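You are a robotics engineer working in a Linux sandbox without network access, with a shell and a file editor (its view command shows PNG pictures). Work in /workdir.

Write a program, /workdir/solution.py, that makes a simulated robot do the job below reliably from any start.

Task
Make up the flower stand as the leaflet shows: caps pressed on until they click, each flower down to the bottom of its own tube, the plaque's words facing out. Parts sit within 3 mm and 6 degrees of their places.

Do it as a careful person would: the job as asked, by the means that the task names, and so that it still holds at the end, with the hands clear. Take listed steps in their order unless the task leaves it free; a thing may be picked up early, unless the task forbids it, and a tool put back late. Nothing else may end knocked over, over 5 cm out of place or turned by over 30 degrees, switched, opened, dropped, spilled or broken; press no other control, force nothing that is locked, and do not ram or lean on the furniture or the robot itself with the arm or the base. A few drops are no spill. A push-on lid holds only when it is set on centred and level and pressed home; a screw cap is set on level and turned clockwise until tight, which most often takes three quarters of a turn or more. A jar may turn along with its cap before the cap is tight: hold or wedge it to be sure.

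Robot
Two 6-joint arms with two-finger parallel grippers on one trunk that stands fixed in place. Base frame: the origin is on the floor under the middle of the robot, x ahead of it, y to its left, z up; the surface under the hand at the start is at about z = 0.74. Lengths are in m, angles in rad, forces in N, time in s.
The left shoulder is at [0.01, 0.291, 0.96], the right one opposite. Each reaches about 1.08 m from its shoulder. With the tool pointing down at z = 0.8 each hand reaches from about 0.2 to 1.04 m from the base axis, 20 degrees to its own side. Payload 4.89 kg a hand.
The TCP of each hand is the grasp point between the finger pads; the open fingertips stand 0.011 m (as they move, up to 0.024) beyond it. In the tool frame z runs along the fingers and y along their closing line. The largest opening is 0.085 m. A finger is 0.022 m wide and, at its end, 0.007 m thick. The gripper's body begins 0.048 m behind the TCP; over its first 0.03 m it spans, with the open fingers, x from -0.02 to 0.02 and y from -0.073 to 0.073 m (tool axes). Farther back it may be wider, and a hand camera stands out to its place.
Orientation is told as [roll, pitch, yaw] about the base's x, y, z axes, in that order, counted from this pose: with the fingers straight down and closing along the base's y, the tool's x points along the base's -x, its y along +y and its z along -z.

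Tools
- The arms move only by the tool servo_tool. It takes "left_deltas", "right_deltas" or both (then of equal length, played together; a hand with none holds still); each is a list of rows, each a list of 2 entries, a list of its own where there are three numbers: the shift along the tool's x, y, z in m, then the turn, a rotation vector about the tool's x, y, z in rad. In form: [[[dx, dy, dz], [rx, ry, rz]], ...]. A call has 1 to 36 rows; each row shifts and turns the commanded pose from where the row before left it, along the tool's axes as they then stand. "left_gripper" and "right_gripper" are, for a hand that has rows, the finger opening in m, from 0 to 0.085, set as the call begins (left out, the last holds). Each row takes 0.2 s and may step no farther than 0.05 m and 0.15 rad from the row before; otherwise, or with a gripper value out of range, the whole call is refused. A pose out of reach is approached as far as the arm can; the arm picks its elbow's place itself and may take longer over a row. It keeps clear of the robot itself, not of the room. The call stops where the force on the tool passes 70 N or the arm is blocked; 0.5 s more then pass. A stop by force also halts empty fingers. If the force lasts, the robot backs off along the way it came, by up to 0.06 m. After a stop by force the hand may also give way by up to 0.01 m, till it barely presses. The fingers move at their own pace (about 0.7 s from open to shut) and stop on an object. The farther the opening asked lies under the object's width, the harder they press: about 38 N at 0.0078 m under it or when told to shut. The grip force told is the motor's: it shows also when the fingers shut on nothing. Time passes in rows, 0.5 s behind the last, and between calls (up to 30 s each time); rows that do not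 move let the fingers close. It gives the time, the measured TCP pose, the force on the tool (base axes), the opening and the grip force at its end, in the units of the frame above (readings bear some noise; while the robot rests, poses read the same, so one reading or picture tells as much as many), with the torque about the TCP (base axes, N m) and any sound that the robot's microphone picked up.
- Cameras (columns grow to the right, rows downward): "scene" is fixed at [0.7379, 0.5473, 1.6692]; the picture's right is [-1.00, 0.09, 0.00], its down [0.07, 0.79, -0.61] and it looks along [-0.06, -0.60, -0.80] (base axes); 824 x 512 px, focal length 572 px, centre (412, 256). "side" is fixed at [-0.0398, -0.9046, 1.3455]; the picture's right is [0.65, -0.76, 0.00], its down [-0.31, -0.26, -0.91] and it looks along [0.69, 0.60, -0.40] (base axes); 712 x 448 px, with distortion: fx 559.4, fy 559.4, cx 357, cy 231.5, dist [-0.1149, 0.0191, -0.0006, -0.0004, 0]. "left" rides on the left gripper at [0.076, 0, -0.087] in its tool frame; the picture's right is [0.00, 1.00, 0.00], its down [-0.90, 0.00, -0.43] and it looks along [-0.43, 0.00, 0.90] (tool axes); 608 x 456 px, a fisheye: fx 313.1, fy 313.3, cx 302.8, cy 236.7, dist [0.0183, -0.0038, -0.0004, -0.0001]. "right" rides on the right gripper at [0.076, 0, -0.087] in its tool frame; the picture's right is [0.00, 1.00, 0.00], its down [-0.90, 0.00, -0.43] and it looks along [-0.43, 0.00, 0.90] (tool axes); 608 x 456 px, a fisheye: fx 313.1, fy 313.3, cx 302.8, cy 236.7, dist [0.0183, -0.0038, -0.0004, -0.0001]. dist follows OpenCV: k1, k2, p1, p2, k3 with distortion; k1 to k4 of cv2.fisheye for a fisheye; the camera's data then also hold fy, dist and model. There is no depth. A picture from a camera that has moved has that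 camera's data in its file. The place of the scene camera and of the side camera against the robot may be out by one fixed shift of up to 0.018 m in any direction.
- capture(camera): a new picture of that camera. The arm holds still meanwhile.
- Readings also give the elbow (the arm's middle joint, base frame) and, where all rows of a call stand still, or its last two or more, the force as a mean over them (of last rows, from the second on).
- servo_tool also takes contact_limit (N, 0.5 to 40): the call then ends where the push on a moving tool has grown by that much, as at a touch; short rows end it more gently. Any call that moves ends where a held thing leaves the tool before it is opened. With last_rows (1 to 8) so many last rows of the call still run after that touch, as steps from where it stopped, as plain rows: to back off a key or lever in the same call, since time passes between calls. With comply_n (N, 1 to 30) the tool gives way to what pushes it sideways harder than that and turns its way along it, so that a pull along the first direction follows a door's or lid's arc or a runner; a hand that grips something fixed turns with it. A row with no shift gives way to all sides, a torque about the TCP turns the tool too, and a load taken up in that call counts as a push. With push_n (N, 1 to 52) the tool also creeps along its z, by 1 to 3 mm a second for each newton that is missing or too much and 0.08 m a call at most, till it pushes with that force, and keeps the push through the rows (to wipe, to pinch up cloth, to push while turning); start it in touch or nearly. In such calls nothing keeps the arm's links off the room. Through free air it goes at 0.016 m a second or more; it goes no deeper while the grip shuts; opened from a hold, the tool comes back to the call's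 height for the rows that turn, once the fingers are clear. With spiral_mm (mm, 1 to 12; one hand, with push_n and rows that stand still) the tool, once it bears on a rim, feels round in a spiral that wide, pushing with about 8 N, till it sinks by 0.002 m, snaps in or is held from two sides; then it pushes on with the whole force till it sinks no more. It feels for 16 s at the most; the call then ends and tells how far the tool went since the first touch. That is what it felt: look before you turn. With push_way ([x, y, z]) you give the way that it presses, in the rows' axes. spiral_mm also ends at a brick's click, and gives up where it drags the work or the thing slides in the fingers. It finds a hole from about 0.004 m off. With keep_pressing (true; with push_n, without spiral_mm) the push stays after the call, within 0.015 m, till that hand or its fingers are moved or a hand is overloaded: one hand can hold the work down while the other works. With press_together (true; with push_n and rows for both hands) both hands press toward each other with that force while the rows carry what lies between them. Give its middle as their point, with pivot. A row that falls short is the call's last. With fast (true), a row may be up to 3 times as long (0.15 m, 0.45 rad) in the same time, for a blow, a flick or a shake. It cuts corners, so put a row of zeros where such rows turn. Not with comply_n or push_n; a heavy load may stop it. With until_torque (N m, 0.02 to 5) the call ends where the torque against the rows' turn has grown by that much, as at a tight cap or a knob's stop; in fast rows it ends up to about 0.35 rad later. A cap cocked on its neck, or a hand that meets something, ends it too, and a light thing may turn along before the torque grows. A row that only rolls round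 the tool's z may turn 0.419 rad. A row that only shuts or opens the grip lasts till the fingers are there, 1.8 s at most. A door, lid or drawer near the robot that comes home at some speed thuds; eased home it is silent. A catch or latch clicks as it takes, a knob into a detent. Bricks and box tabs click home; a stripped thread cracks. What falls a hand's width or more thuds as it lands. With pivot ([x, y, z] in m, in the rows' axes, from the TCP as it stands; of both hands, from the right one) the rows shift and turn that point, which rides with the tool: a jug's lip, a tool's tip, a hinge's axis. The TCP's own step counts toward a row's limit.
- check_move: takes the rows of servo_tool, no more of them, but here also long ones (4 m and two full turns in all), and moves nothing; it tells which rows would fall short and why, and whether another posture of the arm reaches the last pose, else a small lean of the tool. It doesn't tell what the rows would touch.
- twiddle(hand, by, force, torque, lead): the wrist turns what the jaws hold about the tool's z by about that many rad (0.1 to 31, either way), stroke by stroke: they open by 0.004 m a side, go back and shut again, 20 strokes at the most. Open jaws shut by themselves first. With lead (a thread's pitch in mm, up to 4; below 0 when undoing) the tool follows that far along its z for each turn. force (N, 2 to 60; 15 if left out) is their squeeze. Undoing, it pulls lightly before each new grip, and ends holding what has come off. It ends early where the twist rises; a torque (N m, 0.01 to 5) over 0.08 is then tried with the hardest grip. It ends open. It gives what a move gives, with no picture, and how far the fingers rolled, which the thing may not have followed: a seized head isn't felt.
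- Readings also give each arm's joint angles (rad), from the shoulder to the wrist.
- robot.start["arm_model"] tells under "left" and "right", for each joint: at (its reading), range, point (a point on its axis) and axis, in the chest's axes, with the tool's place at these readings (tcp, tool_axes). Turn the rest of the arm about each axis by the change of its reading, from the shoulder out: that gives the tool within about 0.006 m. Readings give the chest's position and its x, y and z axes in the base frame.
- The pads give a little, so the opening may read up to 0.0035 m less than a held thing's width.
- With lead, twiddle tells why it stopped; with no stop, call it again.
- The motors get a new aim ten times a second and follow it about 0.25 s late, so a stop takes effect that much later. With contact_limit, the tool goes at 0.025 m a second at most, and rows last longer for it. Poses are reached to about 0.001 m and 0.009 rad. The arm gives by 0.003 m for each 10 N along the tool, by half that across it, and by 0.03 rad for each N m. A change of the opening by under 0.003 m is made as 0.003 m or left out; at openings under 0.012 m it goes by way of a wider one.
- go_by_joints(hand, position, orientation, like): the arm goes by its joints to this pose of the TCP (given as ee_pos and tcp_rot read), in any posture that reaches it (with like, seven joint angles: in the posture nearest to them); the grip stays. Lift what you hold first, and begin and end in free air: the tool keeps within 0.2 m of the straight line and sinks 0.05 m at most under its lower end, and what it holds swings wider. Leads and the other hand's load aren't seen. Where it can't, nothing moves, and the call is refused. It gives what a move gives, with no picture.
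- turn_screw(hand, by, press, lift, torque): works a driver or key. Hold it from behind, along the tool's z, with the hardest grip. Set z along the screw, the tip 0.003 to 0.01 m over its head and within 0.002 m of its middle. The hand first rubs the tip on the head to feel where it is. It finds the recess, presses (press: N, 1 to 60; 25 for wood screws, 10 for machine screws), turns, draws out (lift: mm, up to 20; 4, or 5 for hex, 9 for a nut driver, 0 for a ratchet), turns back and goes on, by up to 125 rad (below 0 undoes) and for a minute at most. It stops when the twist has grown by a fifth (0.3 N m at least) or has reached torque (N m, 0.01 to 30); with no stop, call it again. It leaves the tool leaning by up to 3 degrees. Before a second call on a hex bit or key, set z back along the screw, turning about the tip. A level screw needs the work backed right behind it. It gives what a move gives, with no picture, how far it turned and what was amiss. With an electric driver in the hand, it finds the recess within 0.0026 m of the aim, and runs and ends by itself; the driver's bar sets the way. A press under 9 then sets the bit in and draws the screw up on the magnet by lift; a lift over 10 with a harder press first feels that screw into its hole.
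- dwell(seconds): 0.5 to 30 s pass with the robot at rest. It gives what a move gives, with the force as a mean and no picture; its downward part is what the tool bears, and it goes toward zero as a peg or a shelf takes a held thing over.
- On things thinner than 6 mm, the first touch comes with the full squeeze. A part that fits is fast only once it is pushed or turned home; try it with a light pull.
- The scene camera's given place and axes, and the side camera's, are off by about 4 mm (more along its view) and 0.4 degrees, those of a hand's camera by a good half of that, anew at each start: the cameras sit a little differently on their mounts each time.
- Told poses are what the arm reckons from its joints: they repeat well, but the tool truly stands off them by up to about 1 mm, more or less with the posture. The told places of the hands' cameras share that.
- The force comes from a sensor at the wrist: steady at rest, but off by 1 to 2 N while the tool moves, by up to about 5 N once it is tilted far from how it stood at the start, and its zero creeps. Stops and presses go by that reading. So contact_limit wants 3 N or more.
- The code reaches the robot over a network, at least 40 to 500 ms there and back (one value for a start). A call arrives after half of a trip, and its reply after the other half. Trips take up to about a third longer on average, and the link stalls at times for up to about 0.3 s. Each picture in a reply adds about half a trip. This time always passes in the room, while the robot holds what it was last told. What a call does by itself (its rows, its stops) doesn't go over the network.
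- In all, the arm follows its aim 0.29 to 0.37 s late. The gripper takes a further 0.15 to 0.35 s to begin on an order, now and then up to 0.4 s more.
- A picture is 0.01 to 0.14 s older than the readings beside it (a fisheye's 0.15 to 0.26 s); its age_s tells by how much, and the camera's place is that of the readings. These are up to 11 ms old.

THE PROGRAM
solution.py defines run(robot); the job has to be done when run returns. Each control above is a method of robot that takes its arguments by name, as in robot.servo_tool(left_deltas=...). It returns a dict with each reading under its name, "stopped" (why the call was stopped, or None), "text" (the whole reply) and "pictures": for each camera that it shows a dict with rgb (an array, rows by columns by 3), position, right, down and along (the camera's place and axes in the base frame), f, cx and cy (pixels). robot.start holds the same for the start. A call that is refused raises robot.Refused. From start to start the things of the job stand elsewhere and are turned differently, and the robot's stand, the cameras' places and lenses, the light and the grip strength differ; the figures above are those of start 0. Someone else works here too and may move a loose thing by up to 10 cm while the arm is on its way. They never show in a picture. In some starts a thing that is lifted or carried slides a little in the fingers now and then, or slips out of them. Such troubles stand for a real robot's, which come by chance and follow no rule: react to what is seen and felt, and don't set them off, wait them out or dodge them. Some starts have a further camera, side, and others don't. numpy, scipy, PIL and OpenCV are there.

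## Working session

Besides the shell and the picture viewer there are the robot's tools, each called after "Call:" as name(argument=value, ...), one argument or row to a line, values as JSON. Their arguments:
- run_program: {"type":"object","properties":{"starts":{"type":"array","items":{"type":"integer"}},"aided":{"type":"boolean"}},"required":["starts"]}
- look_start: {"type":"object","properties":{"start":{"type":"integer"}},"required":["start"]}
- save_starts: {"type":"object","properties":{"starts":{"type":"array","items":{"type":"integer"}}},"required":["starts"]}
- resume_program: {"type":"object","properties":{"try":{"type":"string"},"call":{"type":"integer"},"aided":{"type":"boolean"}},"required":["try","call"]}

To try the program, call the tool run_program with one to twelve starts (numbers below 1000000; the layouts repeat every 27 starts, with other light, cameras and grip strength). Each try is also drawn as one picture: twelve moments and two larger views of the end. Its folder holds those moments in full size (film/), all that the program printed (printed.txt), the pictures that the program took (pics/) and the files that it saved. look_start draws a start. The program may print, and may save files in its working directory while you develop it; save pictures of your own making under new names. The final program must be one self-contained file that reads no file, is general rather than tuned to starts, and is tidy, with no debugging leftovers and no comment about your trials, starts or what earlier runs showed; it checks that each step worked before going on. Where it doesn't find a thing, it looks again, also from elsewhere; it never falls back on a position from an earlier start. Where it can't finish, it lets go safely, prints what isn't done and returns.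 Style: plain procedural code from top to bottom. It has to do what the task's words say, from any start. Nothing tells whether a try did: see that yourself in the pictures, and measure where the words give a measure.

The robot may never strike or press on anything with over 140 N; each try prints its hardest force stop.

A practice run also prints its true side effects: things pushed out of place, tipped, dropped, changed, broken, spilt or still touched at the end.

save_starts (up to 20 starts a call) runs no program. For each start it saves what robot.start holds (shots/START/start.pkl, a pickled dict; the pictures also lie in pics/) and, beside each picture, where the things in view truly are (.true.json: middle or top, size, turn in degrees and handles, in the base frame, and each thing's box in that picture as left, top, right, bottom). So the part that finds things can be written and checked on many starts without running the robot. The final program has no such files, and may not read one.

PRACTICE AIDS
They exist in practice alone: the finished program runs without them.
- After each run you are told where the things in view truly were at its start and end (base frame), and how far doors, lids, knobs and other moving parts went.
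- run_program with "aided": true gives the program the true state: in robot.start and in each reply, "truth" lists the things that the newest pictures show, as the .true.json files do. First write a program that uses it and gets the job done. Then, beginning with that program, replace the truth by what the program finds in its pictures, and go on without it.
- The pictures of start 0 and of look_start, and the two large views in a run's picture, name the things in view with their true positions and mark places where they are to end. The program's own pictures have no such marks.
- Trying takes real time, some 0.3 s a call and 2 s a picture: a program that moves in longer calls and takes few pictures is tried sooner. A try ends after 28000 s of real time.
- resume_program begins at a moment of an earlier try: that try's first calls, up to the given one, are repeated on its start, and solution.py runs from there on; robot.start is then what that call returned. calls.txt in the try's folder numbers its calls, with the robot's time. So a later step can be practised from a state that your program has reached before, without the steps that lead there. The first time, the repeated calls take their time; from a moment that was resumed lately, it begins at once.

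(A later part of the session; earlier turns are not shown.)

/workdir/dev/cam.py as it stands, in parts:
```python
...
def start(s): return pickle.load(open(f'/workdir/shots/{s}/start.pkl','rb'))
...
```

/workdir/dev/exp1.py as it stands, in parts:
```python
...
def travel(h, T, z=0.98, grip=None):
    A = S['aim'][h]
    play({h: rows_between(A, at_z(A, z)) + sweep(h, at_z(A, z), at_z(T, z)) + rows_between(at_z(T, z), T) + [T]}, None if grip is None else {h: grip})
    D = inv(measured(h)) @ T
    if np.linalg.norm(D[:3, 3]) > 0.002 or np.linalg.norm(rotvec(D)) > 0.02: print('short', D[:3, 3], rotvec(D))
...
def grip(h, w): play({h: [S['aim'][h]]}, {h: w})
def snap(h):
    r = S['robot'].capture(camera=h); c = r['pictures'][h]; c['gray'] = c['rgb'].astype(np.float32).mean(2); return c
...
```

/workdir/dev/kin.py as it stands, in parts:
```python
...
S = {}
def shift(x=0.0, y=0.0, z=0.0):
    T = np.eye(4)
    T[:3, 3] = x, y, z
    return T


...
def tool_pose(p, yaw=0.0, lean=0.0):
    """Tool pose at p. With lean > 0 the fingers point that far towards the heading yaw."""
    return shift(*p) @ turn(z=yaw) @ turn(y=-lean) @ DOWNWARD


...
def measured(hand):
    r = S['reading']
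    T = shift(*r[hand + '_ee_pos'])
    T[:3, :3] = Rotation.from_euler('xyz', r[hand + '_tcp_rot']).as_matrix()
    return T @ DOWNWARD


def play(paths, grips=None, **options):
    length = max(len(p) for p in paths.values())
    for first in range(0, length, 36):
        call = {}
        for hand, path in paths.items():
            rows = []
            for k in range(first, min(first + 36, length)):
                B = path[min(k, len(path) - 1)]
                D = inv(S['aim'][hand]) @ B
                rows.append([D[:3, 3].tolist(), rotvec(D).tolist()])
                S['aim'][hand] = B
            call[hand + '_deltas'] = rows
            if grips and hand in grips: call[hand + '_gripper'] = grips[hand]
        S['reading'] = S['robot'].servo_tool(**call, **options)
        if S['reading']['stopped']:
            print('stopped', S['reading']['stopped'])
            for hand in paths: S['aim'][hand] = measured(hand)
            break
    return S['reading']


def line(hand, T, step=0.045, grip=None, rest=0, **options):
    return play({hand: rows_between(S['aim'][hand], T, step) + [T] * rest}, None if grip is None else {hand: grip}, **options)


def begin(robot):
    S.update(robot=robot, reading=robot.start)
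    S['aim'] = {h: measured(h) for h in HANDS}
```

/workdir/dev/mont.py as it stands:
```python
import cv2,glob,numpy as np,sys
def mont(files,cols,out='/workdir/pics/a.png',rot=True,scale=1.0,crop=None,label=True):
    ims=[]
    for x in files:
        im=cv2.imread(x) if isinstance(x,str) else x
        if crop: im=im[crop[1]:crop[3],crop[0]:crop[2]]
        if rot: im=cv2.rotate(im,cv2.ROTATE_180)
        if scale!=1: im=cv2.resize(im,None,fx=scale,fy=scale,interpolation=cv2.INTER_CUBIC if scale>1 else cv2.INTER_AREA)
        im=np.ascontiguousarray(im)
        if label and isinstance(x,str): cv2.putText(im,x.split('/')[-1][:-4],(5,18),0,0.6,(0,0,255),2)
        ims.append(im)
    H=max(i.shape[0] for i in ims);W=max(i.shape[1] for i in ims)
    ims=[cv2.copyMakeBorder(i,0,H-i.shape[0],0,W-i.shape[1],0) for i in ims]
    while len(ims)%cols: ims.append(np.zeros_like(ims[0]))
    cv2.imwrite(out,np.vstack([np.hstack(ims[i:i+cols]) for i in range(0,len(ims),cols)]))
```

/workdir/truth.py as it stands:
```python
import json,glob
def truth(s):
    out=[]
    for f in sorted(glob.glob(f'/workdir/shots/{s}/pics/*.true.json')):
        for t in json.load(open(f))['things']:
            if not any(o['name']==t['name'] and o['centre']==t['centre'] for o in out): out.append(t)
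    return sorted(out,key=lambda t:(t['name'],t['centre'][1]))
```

View /workdir/pics/a.png

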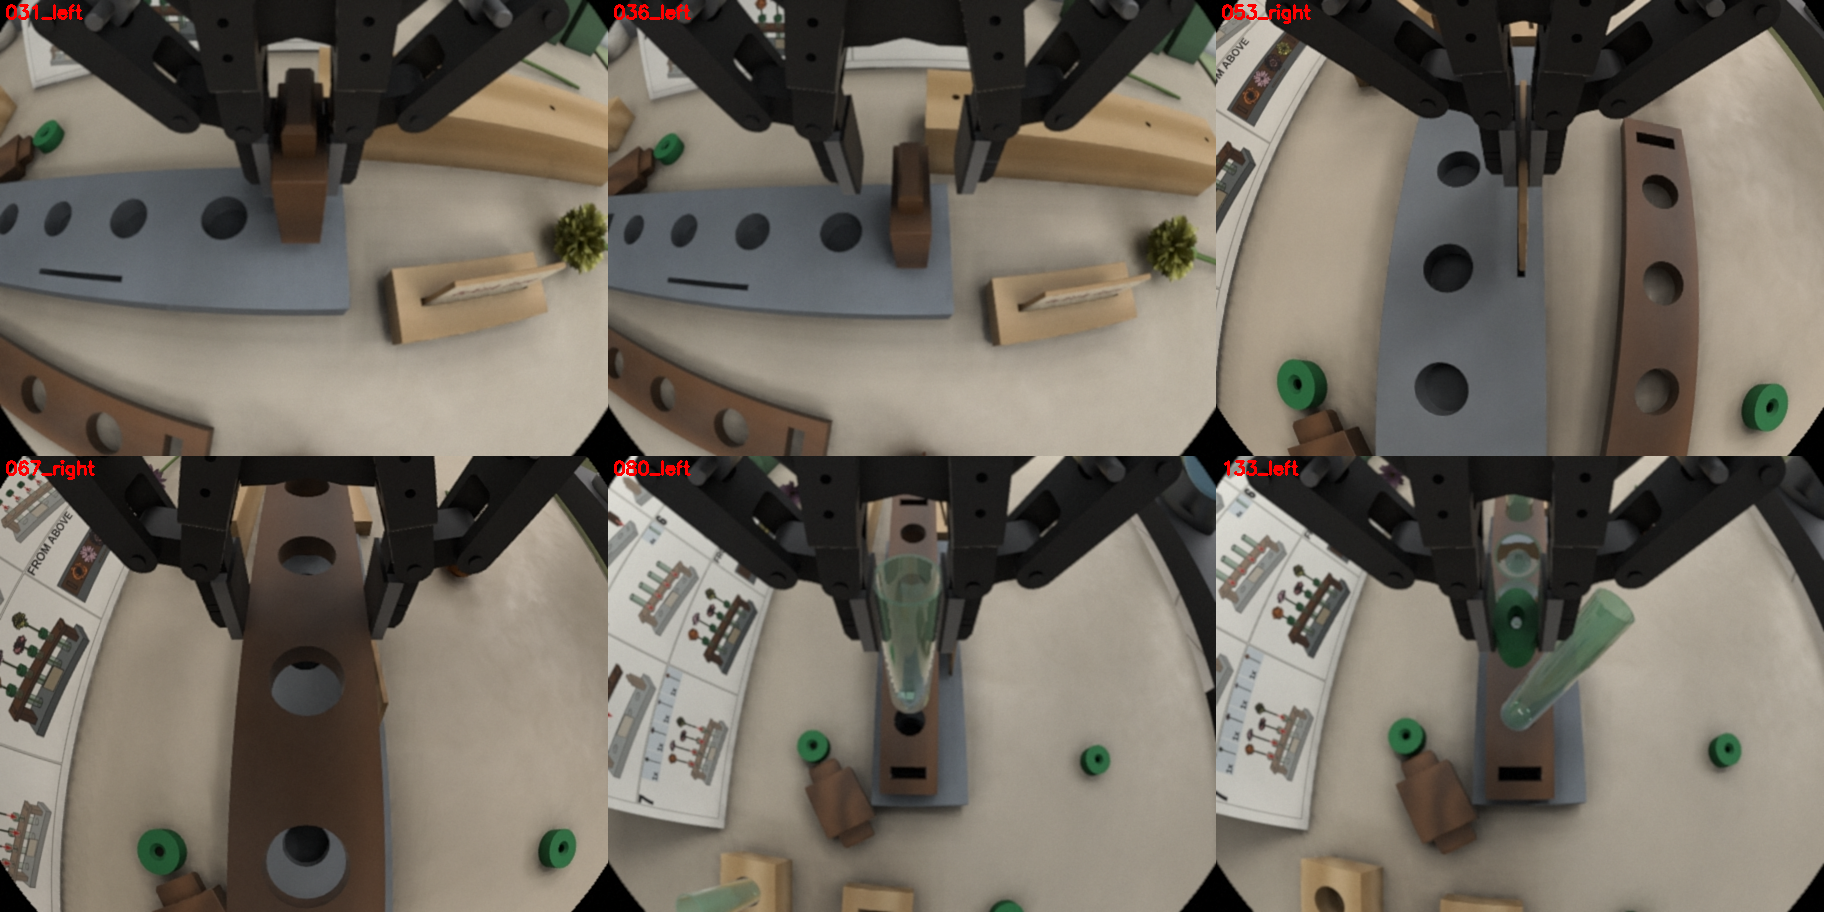

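```bash
cd /workdir; for d in runs/0*; do echo $d $(stat -c '%y' $d/calls.txt | cut -c12-19) $(stat -c '%y' $d/solution.py | cut -c12-19) $(wc -l < $d/calls.txt) $(tail -1 $d/calls.txt | cut -c1-60); done; cat runs/008_start1/printed.txt | cut -c1-260 | head -30
```

```text
runs/003_start1
runs/004_start0 00:00:00 22:54:52 13 13 13.5 s capture
runs/005_start0 00:00:00 22:57:48 77 77 97.4 s capture
runs/006_start0 00:00:00 23:02:39 52 52 46.2 s check_move
runs/007_start0 00:00:00 23:08:27 57 57 90.5 s servo_tool
runs/007_start11 00:00:00 23:08:26 57 57 108.4 s servo_tool
runs/008_start1 00:00:00 23:13:08 145 145 396.6 s capture
runs/009_start3 00:00:00 23:20:31 63 63 102.0 s servo_tool
runs/010_start14 00:00:00 23:23:10 39 39 71.3 s servo_tool
runs/010_start16 00:00:00 23:23:42 39 39 65.5 s servo_tool
runs/010_start17 00:00:00 23:23:11 39 39 75.5 s servo_tool
runs/010_start20 00:00:00 23:23:26 39 39 66.6 s servo_tool
runs/010_start24 00:00:00 23:23:27 39 39 67.3 s servo_tool
runs/010_start25 00:00:00 23:23:11 39 39 77.9 s servo_tool
runs/010_start26 00:00:00 23:23:26 39 39 68.0 s servo_tool
runs/010_start27 00:00:00 23:23:43 39 39 80.1 s servo_tool
runs/010_start5 00:00:00 23:23:27 39 39 68.7 s servo_tool
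runs/010_start9 00:00:00 23:23:10 39 39 69.9 s servo_tool
cal left [-2.37 -1.51 -2.67  0.01 -0.75 -0.    0.25  0.09 -2.47] [-8.17449441e-05 -1.97557332e-04 -2.66060471e-04]
gripped 30.6 [0.6931, 0.4508, 0.7946] [-0.2, 0.3, 0.1] [-0.05, -0.02, 0.01] 0.0179 31.5 []
stopped stopped in row 22 (left hand): the held thing left the tool; the commanded pose is now the measured one
short [ 0.00015209 -0.00089269  0.14863506] [ 7.33265338e-06 -2.99999403e-03 -4.88843192e-03]
contact 46.8 [0.6213, 0.0848, 0.7967] [0.0, -0.1, 0.4] [0.0, -0.01, 0.01] 0.0 23.1 []
gripped 59.5 [0.3508, 0.1692, 0.795] [0.0, 0.1, 0.4] [-0.01, 0.01, 0.0] 0.0179 31.8 []
stopped stopped in row 7 (left hand): the force on the tool changed by as much as was asked; the commanded pose now lies on the row's line, as far along as the tool got
contact 69.9 [0.6347, -0.1896, 0.808] [-0.6, -0.6, 1.4] [-0.04, 0.02, 0.01] 0.0179 32.0 ["stopped in row 7 (left hand): the force on the tool changed by as much as was asked; the commanded pose now lies on the row's line, as far along as the tool got"]
short [-0.00052289  0.00148009  0.0046039 ] [ 0.00399399 -0.00400599  0.00299199]
cal right [ 0.41  1.01  0.37 -3.09  0.56  0.    0.8  -1.46 -7.32] [-3.52816110e-04 -8.42907939e-04  9.17334007e-05]
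gripped 108.5 [0.5951, -0.2897, 0.8017] [0.0, -0.1, 1.1] [0.0, -0.01, 0.0] 0.0028 27.3 []
stopped stopped in row 6 (right hand): the force on the tool changed by as much as was asked; the commanded pose now lies on the row's line, as far along as the tool got
contact 115.3 [0.5892, -0.0538, 0.8196] [0.2, 0.1, 0.6] [0.0, 0.0, 0.0] 0.0028 26.9 ["stopped in row 6 (right hand): the force on the tool changed by as much as was asked; the commanded pose now lies on the row's line, as far along as the tool got"]
stopped stopped in row 2 (right hand): it sank and bears again, or is held from two sides; the commanded pose is now the measured one
spiral 127.3 [0.5897, -0.0579, 0.8128] [0.5, -0.6, 1.5] [0.03, 0.02, -0.03] 0.0028 27.0 ['the right tool went since the first touch: [0.0002, -0.0037, -0.0068]', 'stopped in row 2 (right hand): it sank and bears again, or is held from two sides; the commanded 
stopped stopped in row 3 (right hand): the force on the tool changed by as much as was asked; the commanded pose now lies on the row's line, as far along as the tool got
contact2 128.6 [0.5898, -0.058, 0.8126] [0.0, -0.2, 0.6] [-0.04, -0.04, -0.01] 0.0028 27.3 ["stopped in row 3 (right hand): the force on the tool changed by as much as was asked; the commanded pose now lies on the row's line, as far along as the tool got"]
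gripped 139.2 [0.509, 0.0101, 0.7638] [0.2, 0.0, 0.2] [0.13, 0.0, 0.06] 0.0479 32.1 []
contact 146.1 [0.6268, -0.0532, 0.8347] [0.0, -0.1, 2.2] [-0.33, -0.06, 0.01] 0.0479 31.7 []
short [ 0.0012024   0.00122487 -0.00389152] [ 6.99999767e-03  7.00000000e-06 -1.99999183e-03]
short [-0.00042111  0.00028722  0.00249803] [-0.00400343 -0.00199312  0.00344044]
gripped 166.8 [0.7434, 0.3843, 0.8575] [0.0, 0.5, 0.4] [-0.07, -0.02, 0.0] 0.0241 31.7 []
stopped stopped in row 18 (left hand): the force on the tool changed by as much as was asked; the commanded pose now lies on the row's line, as far along as the tool got
contact 175.9 [0.6236, 0.0407, 0.8878] [0.2, 0.1, 1.0] [-0.05, -0.01, 0.03] 0.0241 31.9 ["stopped in row 18 (left hand): the force on the tool changed by as much as was asked; the commanded pose now lies on the row's line, as far along as the tool got"]
spiral 193.4 [0.6253, 0.0412, 0.8857] [-2.7, -0.2, 8.8] [-0.02, 0.32, 0.06] 0.0241 31.8 ['the left tool went since the first touch: [0.0015, 0.0004, -0.0019]']
stopped stopped in row 3 (left hand): the force on the tool changed by as much as was asked; the commanded pose now lies on the row's line, as far along as the tool got
contact2 194.7 [0.6258, 0.0412, 0.8855] [-0.6, -0.9, 0.9] [-0.05, 0.03, 0.0] 0.0241 32.1 ["stopped in row 3 (left hand): the force on the tool changed by as much as was asked; the commanded pose now lies on the row's line, as far along as the tool got"]
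short [ 0.00111758 -0.00255088 -0.00020989] [ 0.00299342  0.00200984 -0.00656054]
gripped 205.2 [0.7497, 0.3221, 0.8541] [-0.1, -0.3, 0.1] [0.05, 0.03, 0.0] 0.0241 32.0 []
stopped stopped in row 11 (left hand): the force on the tool changed by as much as was asked; the commanded pose now lies on the row's line, as far along as the tool gotstat: cannot statx 'runs/003_start1/calls.txt': No such file or directory
stat: cannot statx 'runs/003_start1/solution.py': No such file or directory
bash: runs/003_start1/calls.txt: No such file or directory
tail: cannot open 'runs/003_start1/calls.txt' for reading: No such file or directory
```

```bash
cd /workdir; python -c "
import sys,glob; sys.path.insert(0,'dev')
from mont import mont
F=[]
for r in sorted(glob.glob('runs/010_*')):
    f=[x for x in sorted(glob.glob(r+'/pics/*.png')) if '/000' not in x]
    F+=[f[8],f[5]]
mont(F,5,scale=0.62,label=False)
"
```

```text
(no output)
```

View /workdir/pics/a.png

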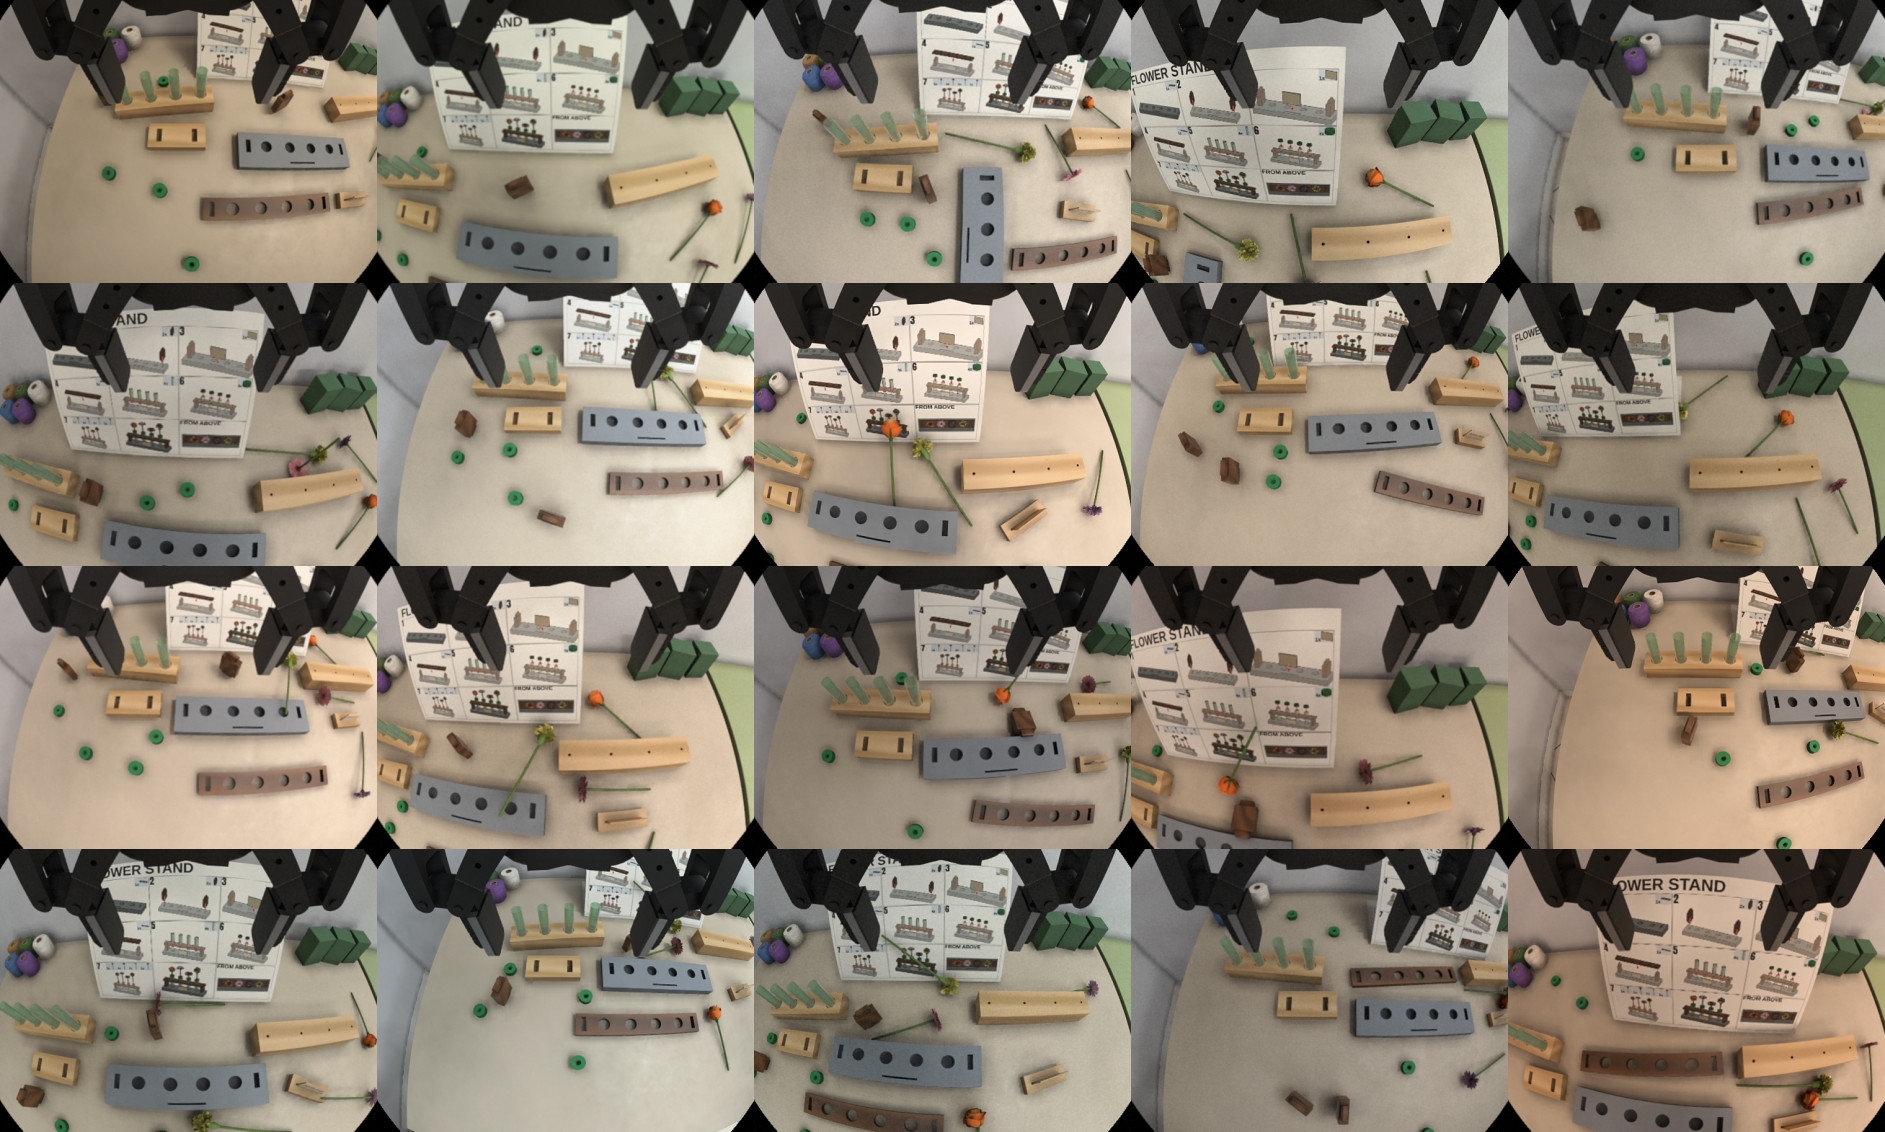

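```bash
cd /workdir; python -c "
import cv2,numpy as np
def crop(f,x,y,w,h,s,g=1):
    im=cv2.rotate(cv2.imread(f),cv2.ROTATE_180)[y:y+h,x:x+w]
    im=(255*(im/255.)**g).astype(np.uint8)
    return cv2.resize(im,None,fx=s,fy=s,interpolation=cv2.INTER_CUBIC)
a='runs/005_start0/pics/';b='runs/008_start1/pics/'
L=[crop(a+'069_left.png',245,155,120,140,3.5,0.6),crop(a+'063_left.png',245,155,120,140,3.5,0.6),crop(a+'075_left.png',245,150,120,140,3.5,0.6),crop(b+'036_left.png',245,135,120,140,3.5,0.6)]
M=[crop(a+'037_right.png',245,155,120,140,3.5),crop(b+'133_left.png',280,130,150,175,2.8,0.8),crop(b+'080_left.png',230,90,150,175,2.8,0.8),crop(a+'063_left.png',195,30,150,175,2.8,0.8)]
cv2.imwrite('pics/a.png',np.vstack([np.hstack(L),np.hstack(M)]))
"
```

```text
(no output)
```

View /workdir/pics/a.png

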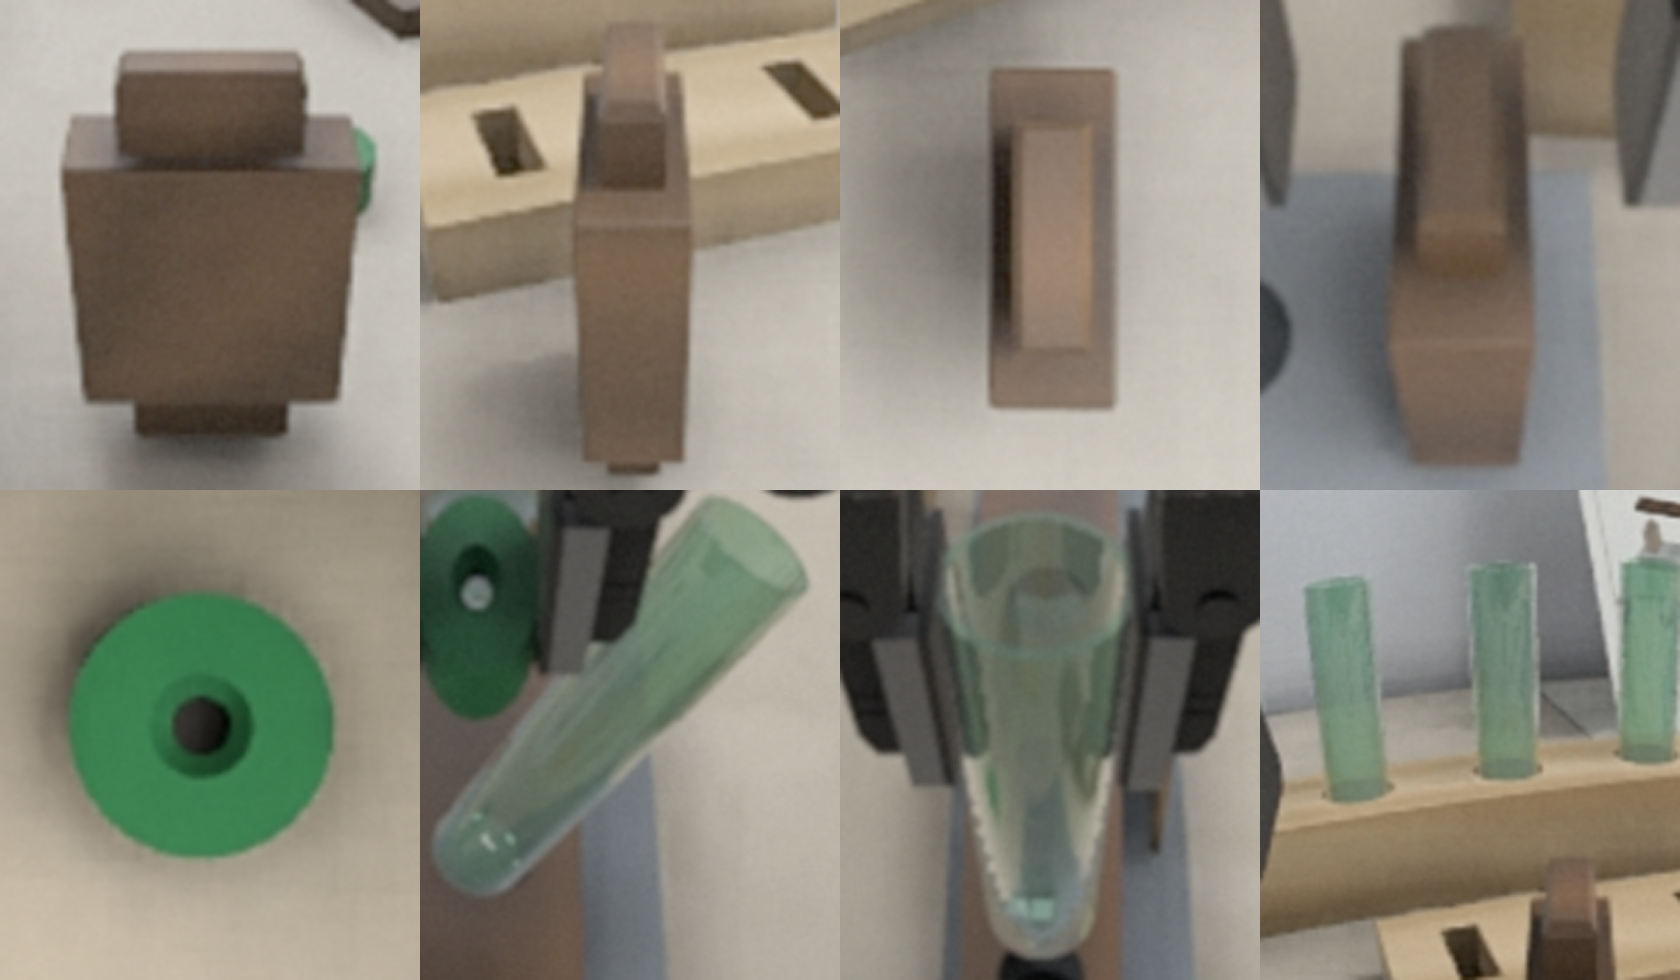

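```bash
cd /workdir; python -c "
from truth import truth
for t in truth(0): print(t)
" | cut -c1-230
sed -n '1,/^def snap/p' dev/exp1.py > dev/helpers.py; cat >> dev/helpers.py <<'E'
    r = S['robot'].capture(camera=h); return r
def rep(tag, h):
    r = S['reading']; extra = [l[:70] for l in r['text'].split('\n') if not l.startswith(('left', 'right', 'chest', 'time'))]
    print(tag, r[h + '_ee_pos'], r[h + '_force'], r[h + '_gripper_width'], r[h + '_gripper_force'], extra)
def near(yaw, period, to=0.0): return to + (yaw - to + period / 2) % period - period / 2
E
sed -i "s/print('stopped', S\['reading'\]\['stopped'\])/pass/" dev/kin.py
cat > dev/exp3.py <<'E'
def run(robot):
    begin(robot); tr = robot.start['truth']
    get = lambda n: sorted([np.array(t['centre']) for t in tr if n in t['name']], key=lambda p:-p[1])
    h='left'
    travel('right', tool_pose((0.35,-0.52,1.05)),1.05)
    tubes=get('water'); caps=get('cap')
    for k,(c,t,w,off) in enumerate(zip(caps,tubes,(0.028,0.026,0.027),(0,0.002,0.0035))):
        T=tool_pose((c[0],c[1],0.7635),0 if k!=1 else 1.57,0.0)
        travel(h,shift(z=0.05)@T,grip=0.045); line(h,T,0.02,rest=1); grip(h,w); rep('grip',h)
        G=tool_pose((t[0]+off,t[1],0.863+0.0235),0,0.0)
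        travel(h,shift(z=0.015)@G); snap(h); rep('above',h)
        line(h,shift(z=-0.015)@G,0.002,contact_limit=3); rep('contact',h)
        if k==0:
            for i in range(16):
                line(h,shift(z=-0.001)@S['aim'][h],rest=2); rep('step',h)
                if S['reading'][h+'_force'][2]>40 or 'click' in S['reading']['text']: break
        if k==2:
            play({h:[S['aim'][h]]*2},push_n=8,spiral_mm=5); rep('spiral',h); S['aim'][h]=measured(h)
        snap(h)
        grip(h,0.045); line(h,shift(z=0.03)@S['aim'][h]); snap(h)
        grip(h,0.012)
        line(h,shift(z=-0.03)@S['aim'][h],0.003,contact_limit=3); rep('tip contact',h)
        for i in range(20):
            line(h,shift(z=-0.001)@S['aim'][h],rest=2); rep('step',h)
            if S['reading'][h+'_force'][2]>45 or 'click' in S['reading']['text']: break
        line(h,shift(z=0.04)@S['aim'][h]); grip(h,0.06); snap(h)
E
cat dev/kin.py dev/helpers.py dev/exp3.py > solution.py
```

```text
{'name': 'gift plaque', 'centre': [0.704, -0.414, 0.772], 'size': [0.07, 0.003, 0.052], 'yaw': -117.0, 'tilt': 0, 'foot_top_z': [0.746, 0.798], 'box': [7, 250, 47, 280]}
{'name': 'short carnation', 'centre': [0.643, -0.268, 0.754], 'size': [0.051, 0.051, 0.219], 'yaw': 172.0, 'tilt': 84, 'foot_top_z': [0.706, 0.802], 'box': [36, 203, 135, 257]}
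{'name': 'short daisy', 'centre': [0.651, -0.535, 0.764], 'size': [0.054, 0.05, 0.196], 'yaw': -14.0, 'tilt': 90, 'foot_top_z': [0.733, 0.794], 'box': [-42, 207, 19, 248]}
{'name': 'short gerbera', 'centre': [0.913, -0.165, 0.756], 'size': [0.055, 0.055, 0.159], 'yaw': -172.0, 'tilt': 81, 'foot_top_z': [0.706, 0.805], 'box': [195, 354, 213, 380]}
{'name': 'short rose', 'centre': [0.853, -0.656, 0.752], 'size': [0.047, 0.045, 0.184], 'yaw': -93.0, 'tilt': 83, 'foot_top_z': [0.715, 0.79], 'box': [-25, 274, 15, 334]}
{'name': 'slate stand base', 'centre': [0.731, -0.155, 0.752], 'size': [0.32, 0.084, 0.024], 'yaw': -90.0, 'tilt': 0, 'foot_top_z': [0.74, 0.764], 'box': [64, 247, 251, 308]}
{'name': 'stand post', 'centre': [0.855, -0.09, 0.78], 'size': [0.018, 0.048, 0.081], 'yaw': -75.0, 'tilt': 0, 'foot_top_z': [0.74, 0.821], 'box': [183, 325, 212, 373]}
{'name': 'stand post', 'centre': [0.663, 0.185, 0.78], 'size': [0.018, 0.048, 0.081], 'yaw': -109.0, 'tilt': 0, 'foot_top_z': [0.74, 0.821], 'box': [361, 223, 397, 275]}
{'name': 'top rail', 'centre': [0.537, -0.114, 0.746], 'size': [0.31, 0.048, 0.012], 'yaw': -86.0, 'tilt': 0, 'foot_top_z': [0.74, 0.752], 'box': [60, 116, 268, 185]}
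{'name': 'tube cap', 'centre': [0.628, -0.109, 0.747], 'size': [0.032, 0.03, 0.014], 'yaw': 3.0, 'tilt': 0, 'foot_top_z': [0.74, 0.754], 'box': [153, 201, 176, 225]}
{'name': 'tube cap', 'centre': [0.842, 0.014, 0.747], 'size': [0.032, 0.03, 0.014], 'yaw': 0.0, 'tilt': 0, 'foot_top_z': [0.74, 0.754], 'box': [249, 322, 269, 342]}
{'name': 'tube cap', 'centre': [0.612, 0.115, 0.747], 'size': [0.032, 0.03, 0.014], 'yaw': 71.0, 'tilt': 0, 'foot_top_z': [0.74, 0.754], 'box': [313, 188, 336, 214]}
{'name': 'water tube', 'centre': [0.843, 0.09, 0.805], 'size': [0.025, 0.025, 0.115], 'yaw': -90.0, 'tilt': 0, 'foot_top_z': [0.748, 0.863], 'box': [296, 342, 315, 394]}
{'name': 'water tube', 'centre': [0.843, 0.15, 0.805], 'size': [0.025, 0.025, 0.115], 'yaw': -90.0, 'tilt': 0, 'foot_top_z': [0.748, 0.863], 'box': [332, 341, 359, 393]}
{'name': 'water tube', 'centre': [0.843, 0.21, 0.805], 'size': [0.025, 0.025, 0.115], 'yaw': -90.0, 'tilt': 0, 'foot_top_z': [0.748, 0.863], 'box': [369, 339, 401, 391]}
{'name': 'water tube', 'centre': [0.843, 0.27, 0.805], 'size': [0.025, 0.025, 0.115], 'yaw': -90.0, 'tilt': 0, 'foot_top_z': [0.748, 0.863], 'box': [401, 339, 430, 388]}
```

Call:
run_program(
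  starts=[0],
  aided=true,
)

```text
start 0: the program ran to its end; ended at 195 s after 123 calls; force stops 0; side effects: none; picture: runs/011_start0/film.png
truly, at the start (base frame, m): slate stand base middle [0.731, -0.155, 0.752], turned -90.0 degrees; stand post middle [0.855, -0.09, 0.78], turned -75.0 degrees; stand post middle [0.663, 0.185, 0.78], turned -109.0 degrees; top rail middle [0.537, -0.114, 0.746], turned -86.0 degrees; water tube middle [0.843, 0.27, 0.805], turned -90.0 degrees; short rose middle [0.853, -0.656, 0.752], turned -93.0 degrees; water tube middle [0.843, 0.21, 0.805], turned -90.0 degrees; short daisy middle [0.651, -0.535, 0.764], turned -14.0 degrees; water tube middle [0.843, 0.15, 0.805], turned -90.0 degrees; short gerbera middle [0.913, -0.165, 0.756], turned -172.0 degrees; water tube middle [0.843, 0.09, 0.805], turned -90.0 degrees; short carnation middle [0.643, -0.268, 0.754], turned 172.0 degrees; gift plaque middle [0.704, -0.414, 0.772], turned -117.0 degrees; tube cap middle [0.612, 0.115, 0.747], turned 71.0 degrees; tube cap middle [0.628, -0.109, 0.747], turned 3.0 degrees; tube cap middle [0.842, 0.014, 0.747], turned 0.0 degrees
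truly, at the end (base frame, m): slate stand base middle [0.731, -0.155, 0.752], turned -90.0 degrees; stand post middle [0.855, -0.09, 0.78], turned -75.0 degrees; stand post middle [0.663, 0.185, 0.78], turned -109.0 degrees; top rail middle [0.537, -0.114, 0.746], turned -86.0 degrees; water tube middle [0.844, 0.27, 0.805], turned -90.0 degrees; short rose middle [0.853, -0.656, 0.752], turned -93.0 degrees; water tube middle [0.843, 0.209, 0.805], turned -90.0 degrees; short daisy middle [0.651, -0.535, 0.764], turned -14.0 degrees; water tube middle [0.844, 0.149, 0.805], turned -79.0 degrees; short gerbera middle [0.913, -0.165, 0.756], turned -172.0 degrees; water tube middle [0.843, 0.089, 0.805], turned -90.0 degrees; short carnation middle [0.643, -0.268, 0.754], turned 172.0 degrees; gift plaque middle [0.704, -0.414, 0.772], turned -117.0 degrees; tube cap middle [0.667, 0.054, 0.747], turned 70.0 degrees; tube cap middle [0.846, 0.15, 0.865], turned -3.0 degrees; tube cap middle [0.843, 0.209, 0.861], turned -88.0 degrees
.0 []
step [0.8453, 0.21, 0.8943] [0.9, 0.5, 4.9] 0.0121 0.0 []
step [0.8454, 0.21, 0.8938] [1.2, 0.7, 6.0] 0.0121 0.0 []
step [0.8458, 0.2098, 0.8937] [1.3, 0.9, 7.8] 0.0121 0.1 []
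step [0.8452, 0.21, 0.8933] [1.1, 0.2, 10.0] 0.0121 0.1 []
step [0.8453, 0.21, 0.8933] [1.6, 0.1, 9.7] 0.0121 0.0 []
step [0.8458, 0.2095, 0.8934] [1.3, 0.3, 11.5] 0.0121 0.1 []
step [0.8457, 0.2095, 0.893] [1.6, 0.0, 12.6] 0.0121 0.1 []
step [0.8457, 0.2096, 0.8929] [1.4, 0.6, 15.2] 0.0121 0.2 []
step [0.8465, 0.2098, 0.8926] [2.2, 0.3, 15.9] 0.0121 0.1 ['heard: snap']
step [0.847, 0.2098, 0.8925] [2.7, 0.0, 16.2] 0.0121 0.0 []
step [0.8469, 0.2099, 0.8925] [3.1, -0.2, 17.9] 0.0121 0.0 []
step [0.8469, 0.2099, 0.8924] [3.0, 0.1, 19.7] 0.0121 0.0 []
grip [0.6283, -0.1088, 0.7637] [-0.7, 0.0, 2.7] 0.0276 2.5 []
above [0.8464, 0.1509, 0.9017] [0.5, 0.1, 0.9] 0.0276 2.5 []
contact [0.8466, 0.1506, 0.8868] [0.3, -0.4, 1.0] 0.0304 12.1 ['stopped in row 10 (left hand): the force on the tool changed by as muc']
spiral [0.8498, 0.1464, 0.881] [0.3, 1.5, 7.0] 0.0301 11.4 ['the left tool went since the first touch: [0.003, -0.0037, -0.0053]']
tip contact [0.849, 0.1454, 0.9018] [0.3, -0.1, 0.9] 0.0121 0.0 ['stopped in row 4 (left hand): the force on the tool changed by as much']
step [0.8489, 0.1455, 0.9017] [0.1, -0.3, 2.5] 0.0121 0.1 []
step [0.8489, 0.1455, 0.9016] [0.1, 0.1, 4.3] 0.0121 0.4 []
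step [0.8489, 0.1456, 0.9015] [0.0, -0.1, 6.2] 0.0121 0.2 []
step [0.849, 0.1457, 0.9014] [0.0, 0.0, 7.8] 0.0121 0.4 []
step [0.8491, 0.1458, 0.9013] [0.0, 0.5, 9.7] 0.0121 0.5 []
step [0.8491, 0.1458, 0.9013] [0.0, 0.0, 9.5] 0.0121 0.1 []
step [0.8493, 0.146, 0.9012] [-0.5, 0.4, 11.0] 0.0121 0.4 []
step [0.8496, 0.1453, 0.9011] [-0.5, 0.6, 12.5] 0.0121 0.7 []
step [0.8498, 0.1454, 0.901] [-0.9, 0.6, 14.0] 0.0121 0.5 []
step [0.8496, 0.1457, 0.9008] [-0.8, 0.4, 16.1] 0.0121 0.7 []
step [0.8498, 0.1459, 0.9007] [-1.3, 0.5, 17.6] 0.0121 0.2 []
step [0.8498, 0.1459, 0.9005] [-1.3, 0.5, 19.4] 0.0124 2.1 []
step [0.8499, 0.1457, 0.8999] [-1.8, 0.3, 18.8] 0.0121 0.6 []
step [0.8494, 0.145, 0.8997] [-1.4, -0.2, 21.1] 0.0124 1.2 []
step [0.8499, 0.1451, 0.8996] [-1.3, -0.4, 23.3] 0.0124 1.3 []
step [0.8496, 0.1449, 0.8996] [-1.2, -1.0, 24.6] 0.0124 1.7 []
step [0.8495, 0.145, 0.8995] [-1.5, -1.2, 26.9] 0.0124 2.2 []
step [0.8496, 0.1443, 0.8993] [-1.8, -0.9, 28.5] 0.0127 1.7 []
step [0.8497, 0.1442, 0.8992] [-1.9, -1.3, 29.9] 0.0127 2.1 []
step [0.8498, 0.1441, 0.8991] [-2.1, -1.3, 31.4] 0.0127 3.2 []
```

```bash
cd /workdir; head -62 runs/011_start0/printed.txt | cut -c1-110; python -c "
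import sys,glob; sys.path.insert(0,'dev')
from mont import mont
f=[x for x in sorted(glob.glob('runs/011_start0/pics/*.png')) if '/000' not in x]
mont(f,6,scale=1.2,crop=(190,170,420,400))
"
```

```text
grip [0.612, 0.1149, 0.7638] [0.1, 0.2, 0.4] 0.0285 0.1 []
above [0.8434, 0.2697, 0.9016] [-0.1, 0.5, 0.0] 0.0285 0.1 []
contact [0.8432, 0.2698, 0.8718] [0.0, -0.5, 0.3] 0.0285 0.0 []
step [0.8433, 0.2699, 0.8708] [0.3, -0.2, 0.5] 0.0285 0.0 []
step [0.8435, 0.2698, 0.8697] [0.2, -0.6, 0.7] 0.0285 0.1 []
step [0.8433, 0.2698, 0.8687] [0.4, 0.4, 0.7] 0.0285 0.0 []
step [0.8434, 0.27, 0.8676] [0.4, -0.2, 0.7] 0.0285 0.1 []
step [0.8432, 0.2701, 0.8666] [0.3, 0.1, 0.4] 0.0285 0.1 []
step [0.843, 0.2698, 0.8657] [0.1, 0.2, 0.0] 0.0285 0.0 []
step [0.8433, 0.2698, 0.8647] [0.2, 0.0, 0.4] 0.0285 0.1 []
step [0.8434, 0.2699, 0.8637] [0.5, -0.1, 0.5] 0.0285 0.0 []
step [0.8432, 0.2697, 0.8627] [0.2, -0.4, 0.6] 0.0285 0.0 []
step [0.8434, 0.2699, 0.8616] [0.7, 0.2, 0.9] 0.0285 0.1 []
step [0.8433, 0.2698, 0.8604] [0.2, 0.3, 0.9] 0.0285 0.1 []
step [0.8432, 0.2698, 0.8595] [0.3, 0.2, 0.6] 0.0285 0.1 []
step [0.8432, 0.2697, 0.8585] [0.5, 0.2, 0.5] 0.0285 0.1 []
step [0.843, 0.2699, 0.8574] [0.0, 0.0, 0.6] 0.0285 0.1 []
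step [0.8434, 0.2698, 0.8564] [0.5, -0.3, 0.6] 0.0285 0.1 []
step [0.8433, 0.2697, 0.8553] [0.1, 0.1, 0.6] 0.0285 0.1 []
tip contact [0.8433, 0.2698, 0.8881] [-0.1, 0.4, 1.1] 0.0124 0.4 ['stopped in row 3 (left hand): the force on 
step [0.8432, 0.2697, 0.8881] [0.1, 0.2, 2.1] 0.0124 0.2 []
step [0.8433, 0.2698, 0.888] [0.2, 0.0, 4.1] 0.0124 0.3 []
step [0.8435, 0.2701, 0.8879] [0.2, 0.8, 5.6] 0.0124 0.5 []
step [0.8437, 0.2698, 0.8878] [0.3, 1.2, 7.4] 0.0124 1.3 []
step [0.8431, 0.27, 0.8878] [0.5, 1.6, 9.8] 0.0124 0.9 []
step [0.8435, 0.2705, 0.8877] [0.2, 1.7, 11.0] 0.0124 0.9 []
step [0.8437, 0.2703, 0.8877] [0.3, 1.7, 13.2] 0.0124 1.6 []
step [0.844, 0.2704, 0.8876] [-0.3, 2.0, 14.2] 0.0124 1.2 []
step [0.8435, 0.2706, 0.8876] [-0.1, 1.8, 16.3] 0.0124 0.6 []
step [0.8434, 0.2708, 0.8875] [0.1, 2.2, 18.1] 0.0124 1.1 []
step [0.8441, 0.2708, 0.8874] [-0.1, 2.3, 19.7] 0.0124 1.2 []
step [0.844, 0.2707, 0.8874] [-0.4, 3.9, 21.1] 0.0127 1.1 []
step [0.8441, 0.2709, 0.8873] [-0.9, 2.6, 22.9] 0.0127 1.2 []
step [0.8441, 0.2708, 0.8873] [-0.9, 4.1, 25.0] 0.0127 2.2 []
step [0.8442, 0.2707, 0.8873] [-0.8, 4.0, 25.0] 0.0127 1.8 []
step [0.8444, 0.271, 0.8873] [-0.7, 3.0, 26.6] 0.0127 2.5 []
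step [0.8443, 0.271, 0.8873] [-0.3, 4.4, 29.9] 0.0105 8.2 []
step [0.8446, 0.2709, 0.8873] [-1.4, 4.5, 31.7] 0.0105 8.3 []
step [0.8448, 0.2708, 0.8872] [-1.0, 4.4, 31.9] 0.0105 8.2 []
step [0.8445, 0.2707, 0.8872] [-0.5, 4.6, 33.7] 0.0105 8.4 []
grip [0.8421, 0.0138, 0.7643] [0.7, 0.5, 1.6] 0.0267 3.3 []
above [0.8454, 0.2096, 0.9016] [0.5, -0.2, 0.1] 0.0267 3.6 []
contact [0.8451, 0.2097, 0.8869] [0.0, 0.4, 0.6] 0.0316 23.5 ['stopped in row 10 (left hand): the force on the
tip contact [0.8454, 0.2096, 0.9011] [0.5, 0.0, 1.3] 0.0121 0.0 ['stopped in row 8 (left hand): the force on t
step [0.8454, 0.2096, 0.901] [0.3, 0.1, 2.7] 0.0121 0.1 []
step [0.8455, 0.2096, 0.9008] [0.3, 0.5, 4.5] 0.0121 0.0 []
step [0.8457, 0.2096, 0.9007] [0.5, 0.4, 6.4] 0.0121 0.1 []
step [0.845, 0.2096, 0.9006] [0.7, 0.6, 8.5] 0.0121 0.1 []
step [0.845, 0.2096, 0.9006] [1.0, 0.4, 8.3] 0.0121 0.0 []
step [0.8453, 0.2098, 0.9002] [0.7, 0.6, 10.2] 0.0121 0.0 []
step [0.8455, 0.2098, 0.9001] [1.2, 0.4, 12.3] 0.0121 0.2 []
step [0.8451, 0.2097, 0.9] [1.3, 0.4, 13.8] 0.0121 0.0 []
step [0.8453, 0.21, 0.8943] [0.9, 0.5, 4.9] 0.0121 0.0 []
step [0.8454, 0.21, 0.8938] [1.2, 0.7, 6.0] 0.0121 0.0 []
step [0.8458, 0.2098, 0.8937] [1.3, 0.9, 7.8] 0.0121 0.1 []
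step [0.8452, 0.21, 0.8933] [1.1, 0.2, 10.0] 0.0121 0.1 []
step [0.8453, 0.21, 0.8933] [1.6, 0.1, 9.7] 0.0121 0.0 []
step [0.8458, 0.2095, 0.8934] [1.3, 0.3, 11.5] 0.0121 0.1 []
step [0.8457, 0.2095, 0.893] [1.6, 0.0, 12.6] 0.0121 0.1 []
step [0.8457, 0.2096, 0.8929] [1.4, 0.6, 15.2] 0.0121 0.2 []
step [0.8465, 0.2098, 0.8926] [2.2, 0.3, 15.9] 0.0121 0.1 ['heard: snap']
step [0.847, 0.2098, 0.8925] [2.7, 0.0, 16.2] 0.0121 0.0 []
```

View /workdir/pics/a.png

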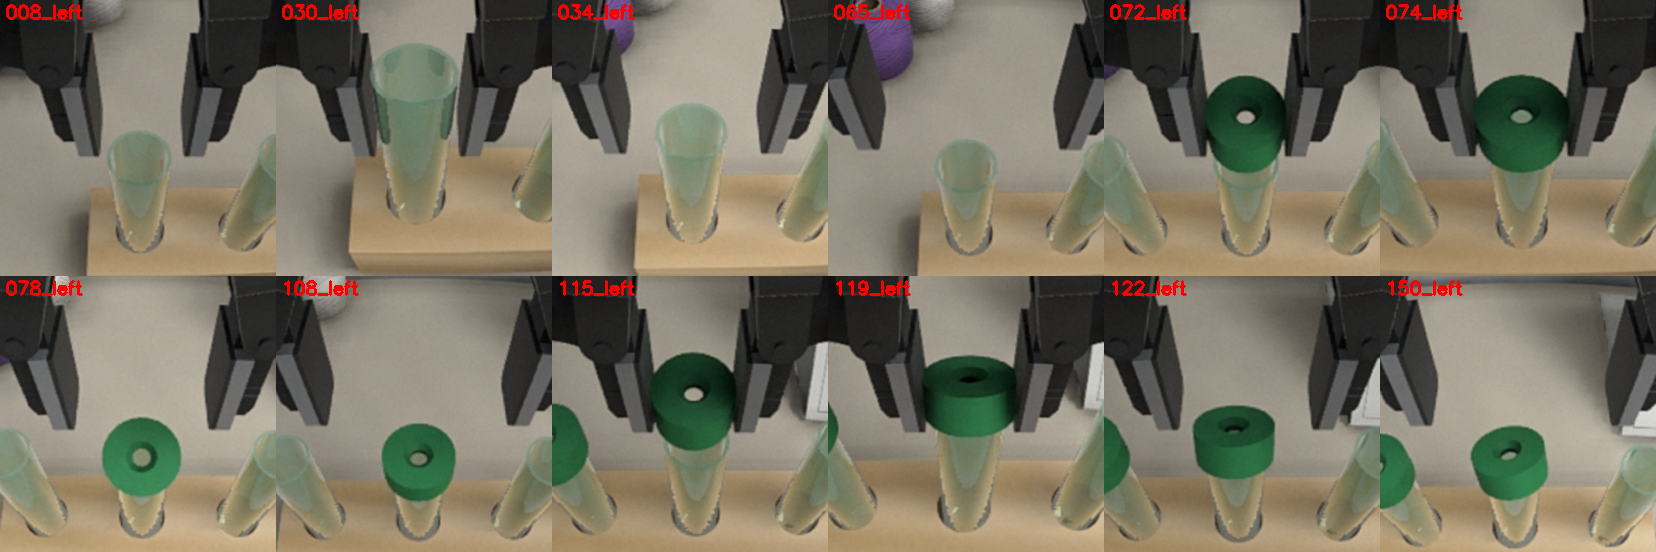

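```bash
cd /workdir; cat > dev/exp3.py <<'E'
def run(robot):
    begin(robot); tr = robot.start['truth']
    get = lambda n: sorted([np.array(t['centre']) for t in tr if n in t['name']], key=lambda p:-p[1])
    h='left'
    travel('right', tool_pose((0.35,-0.52,1.05)),1.05)
    tubes=get('water'); caps=get('cap')
    for k,(c,t,w,off) in enumerate(zip(caps,tubes,(0.025,0.0,0.022),(0,0.000,0.0015))):
        T=tool_pose((c[0],c[1],0.7635),0 if k!=1 else 1.57,0.0)
        travel(h,shift(z=0.05)@T,grip=0.045); line(h,T,0.02,rest=1); grip(h,w); rep('grip',h)
        G=tool_pose((t[0]+off,t[1],0.863+0.0235),0,0.0)
        travel(h,shift(z=0.015)@G); snap(h)
        line(h,shift(z=0.006)@G,rest=2); out=[]
        for i in range(22):
            line(h,shift(z=-0.0015)@S['aim'][h],rest=2); r=S['reading']
            out.append('%.1f:%.0f,%.0f,%.0f:%.1f/%.0f%s'%(r[h+'_ee_pos'][2]*1000-886.5,*r[h+'_force'],r[h+'_gripper_width']*1000,r[h+'_gripper_force'],'*' if 'heard' in r['text'] else ''))
            if r[h+'_force'][2]>30 or 'heard' in r['text']: break
        print(' '.join(out))
        snap(h)
        grip(h,0.045); line(h,shift(z=0.03)@S['aim'][h]); snap(h)
E
cat dev/kin.py dev/helpers.py dev/exp3.py > solution.py
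```

```text
(no output)
```

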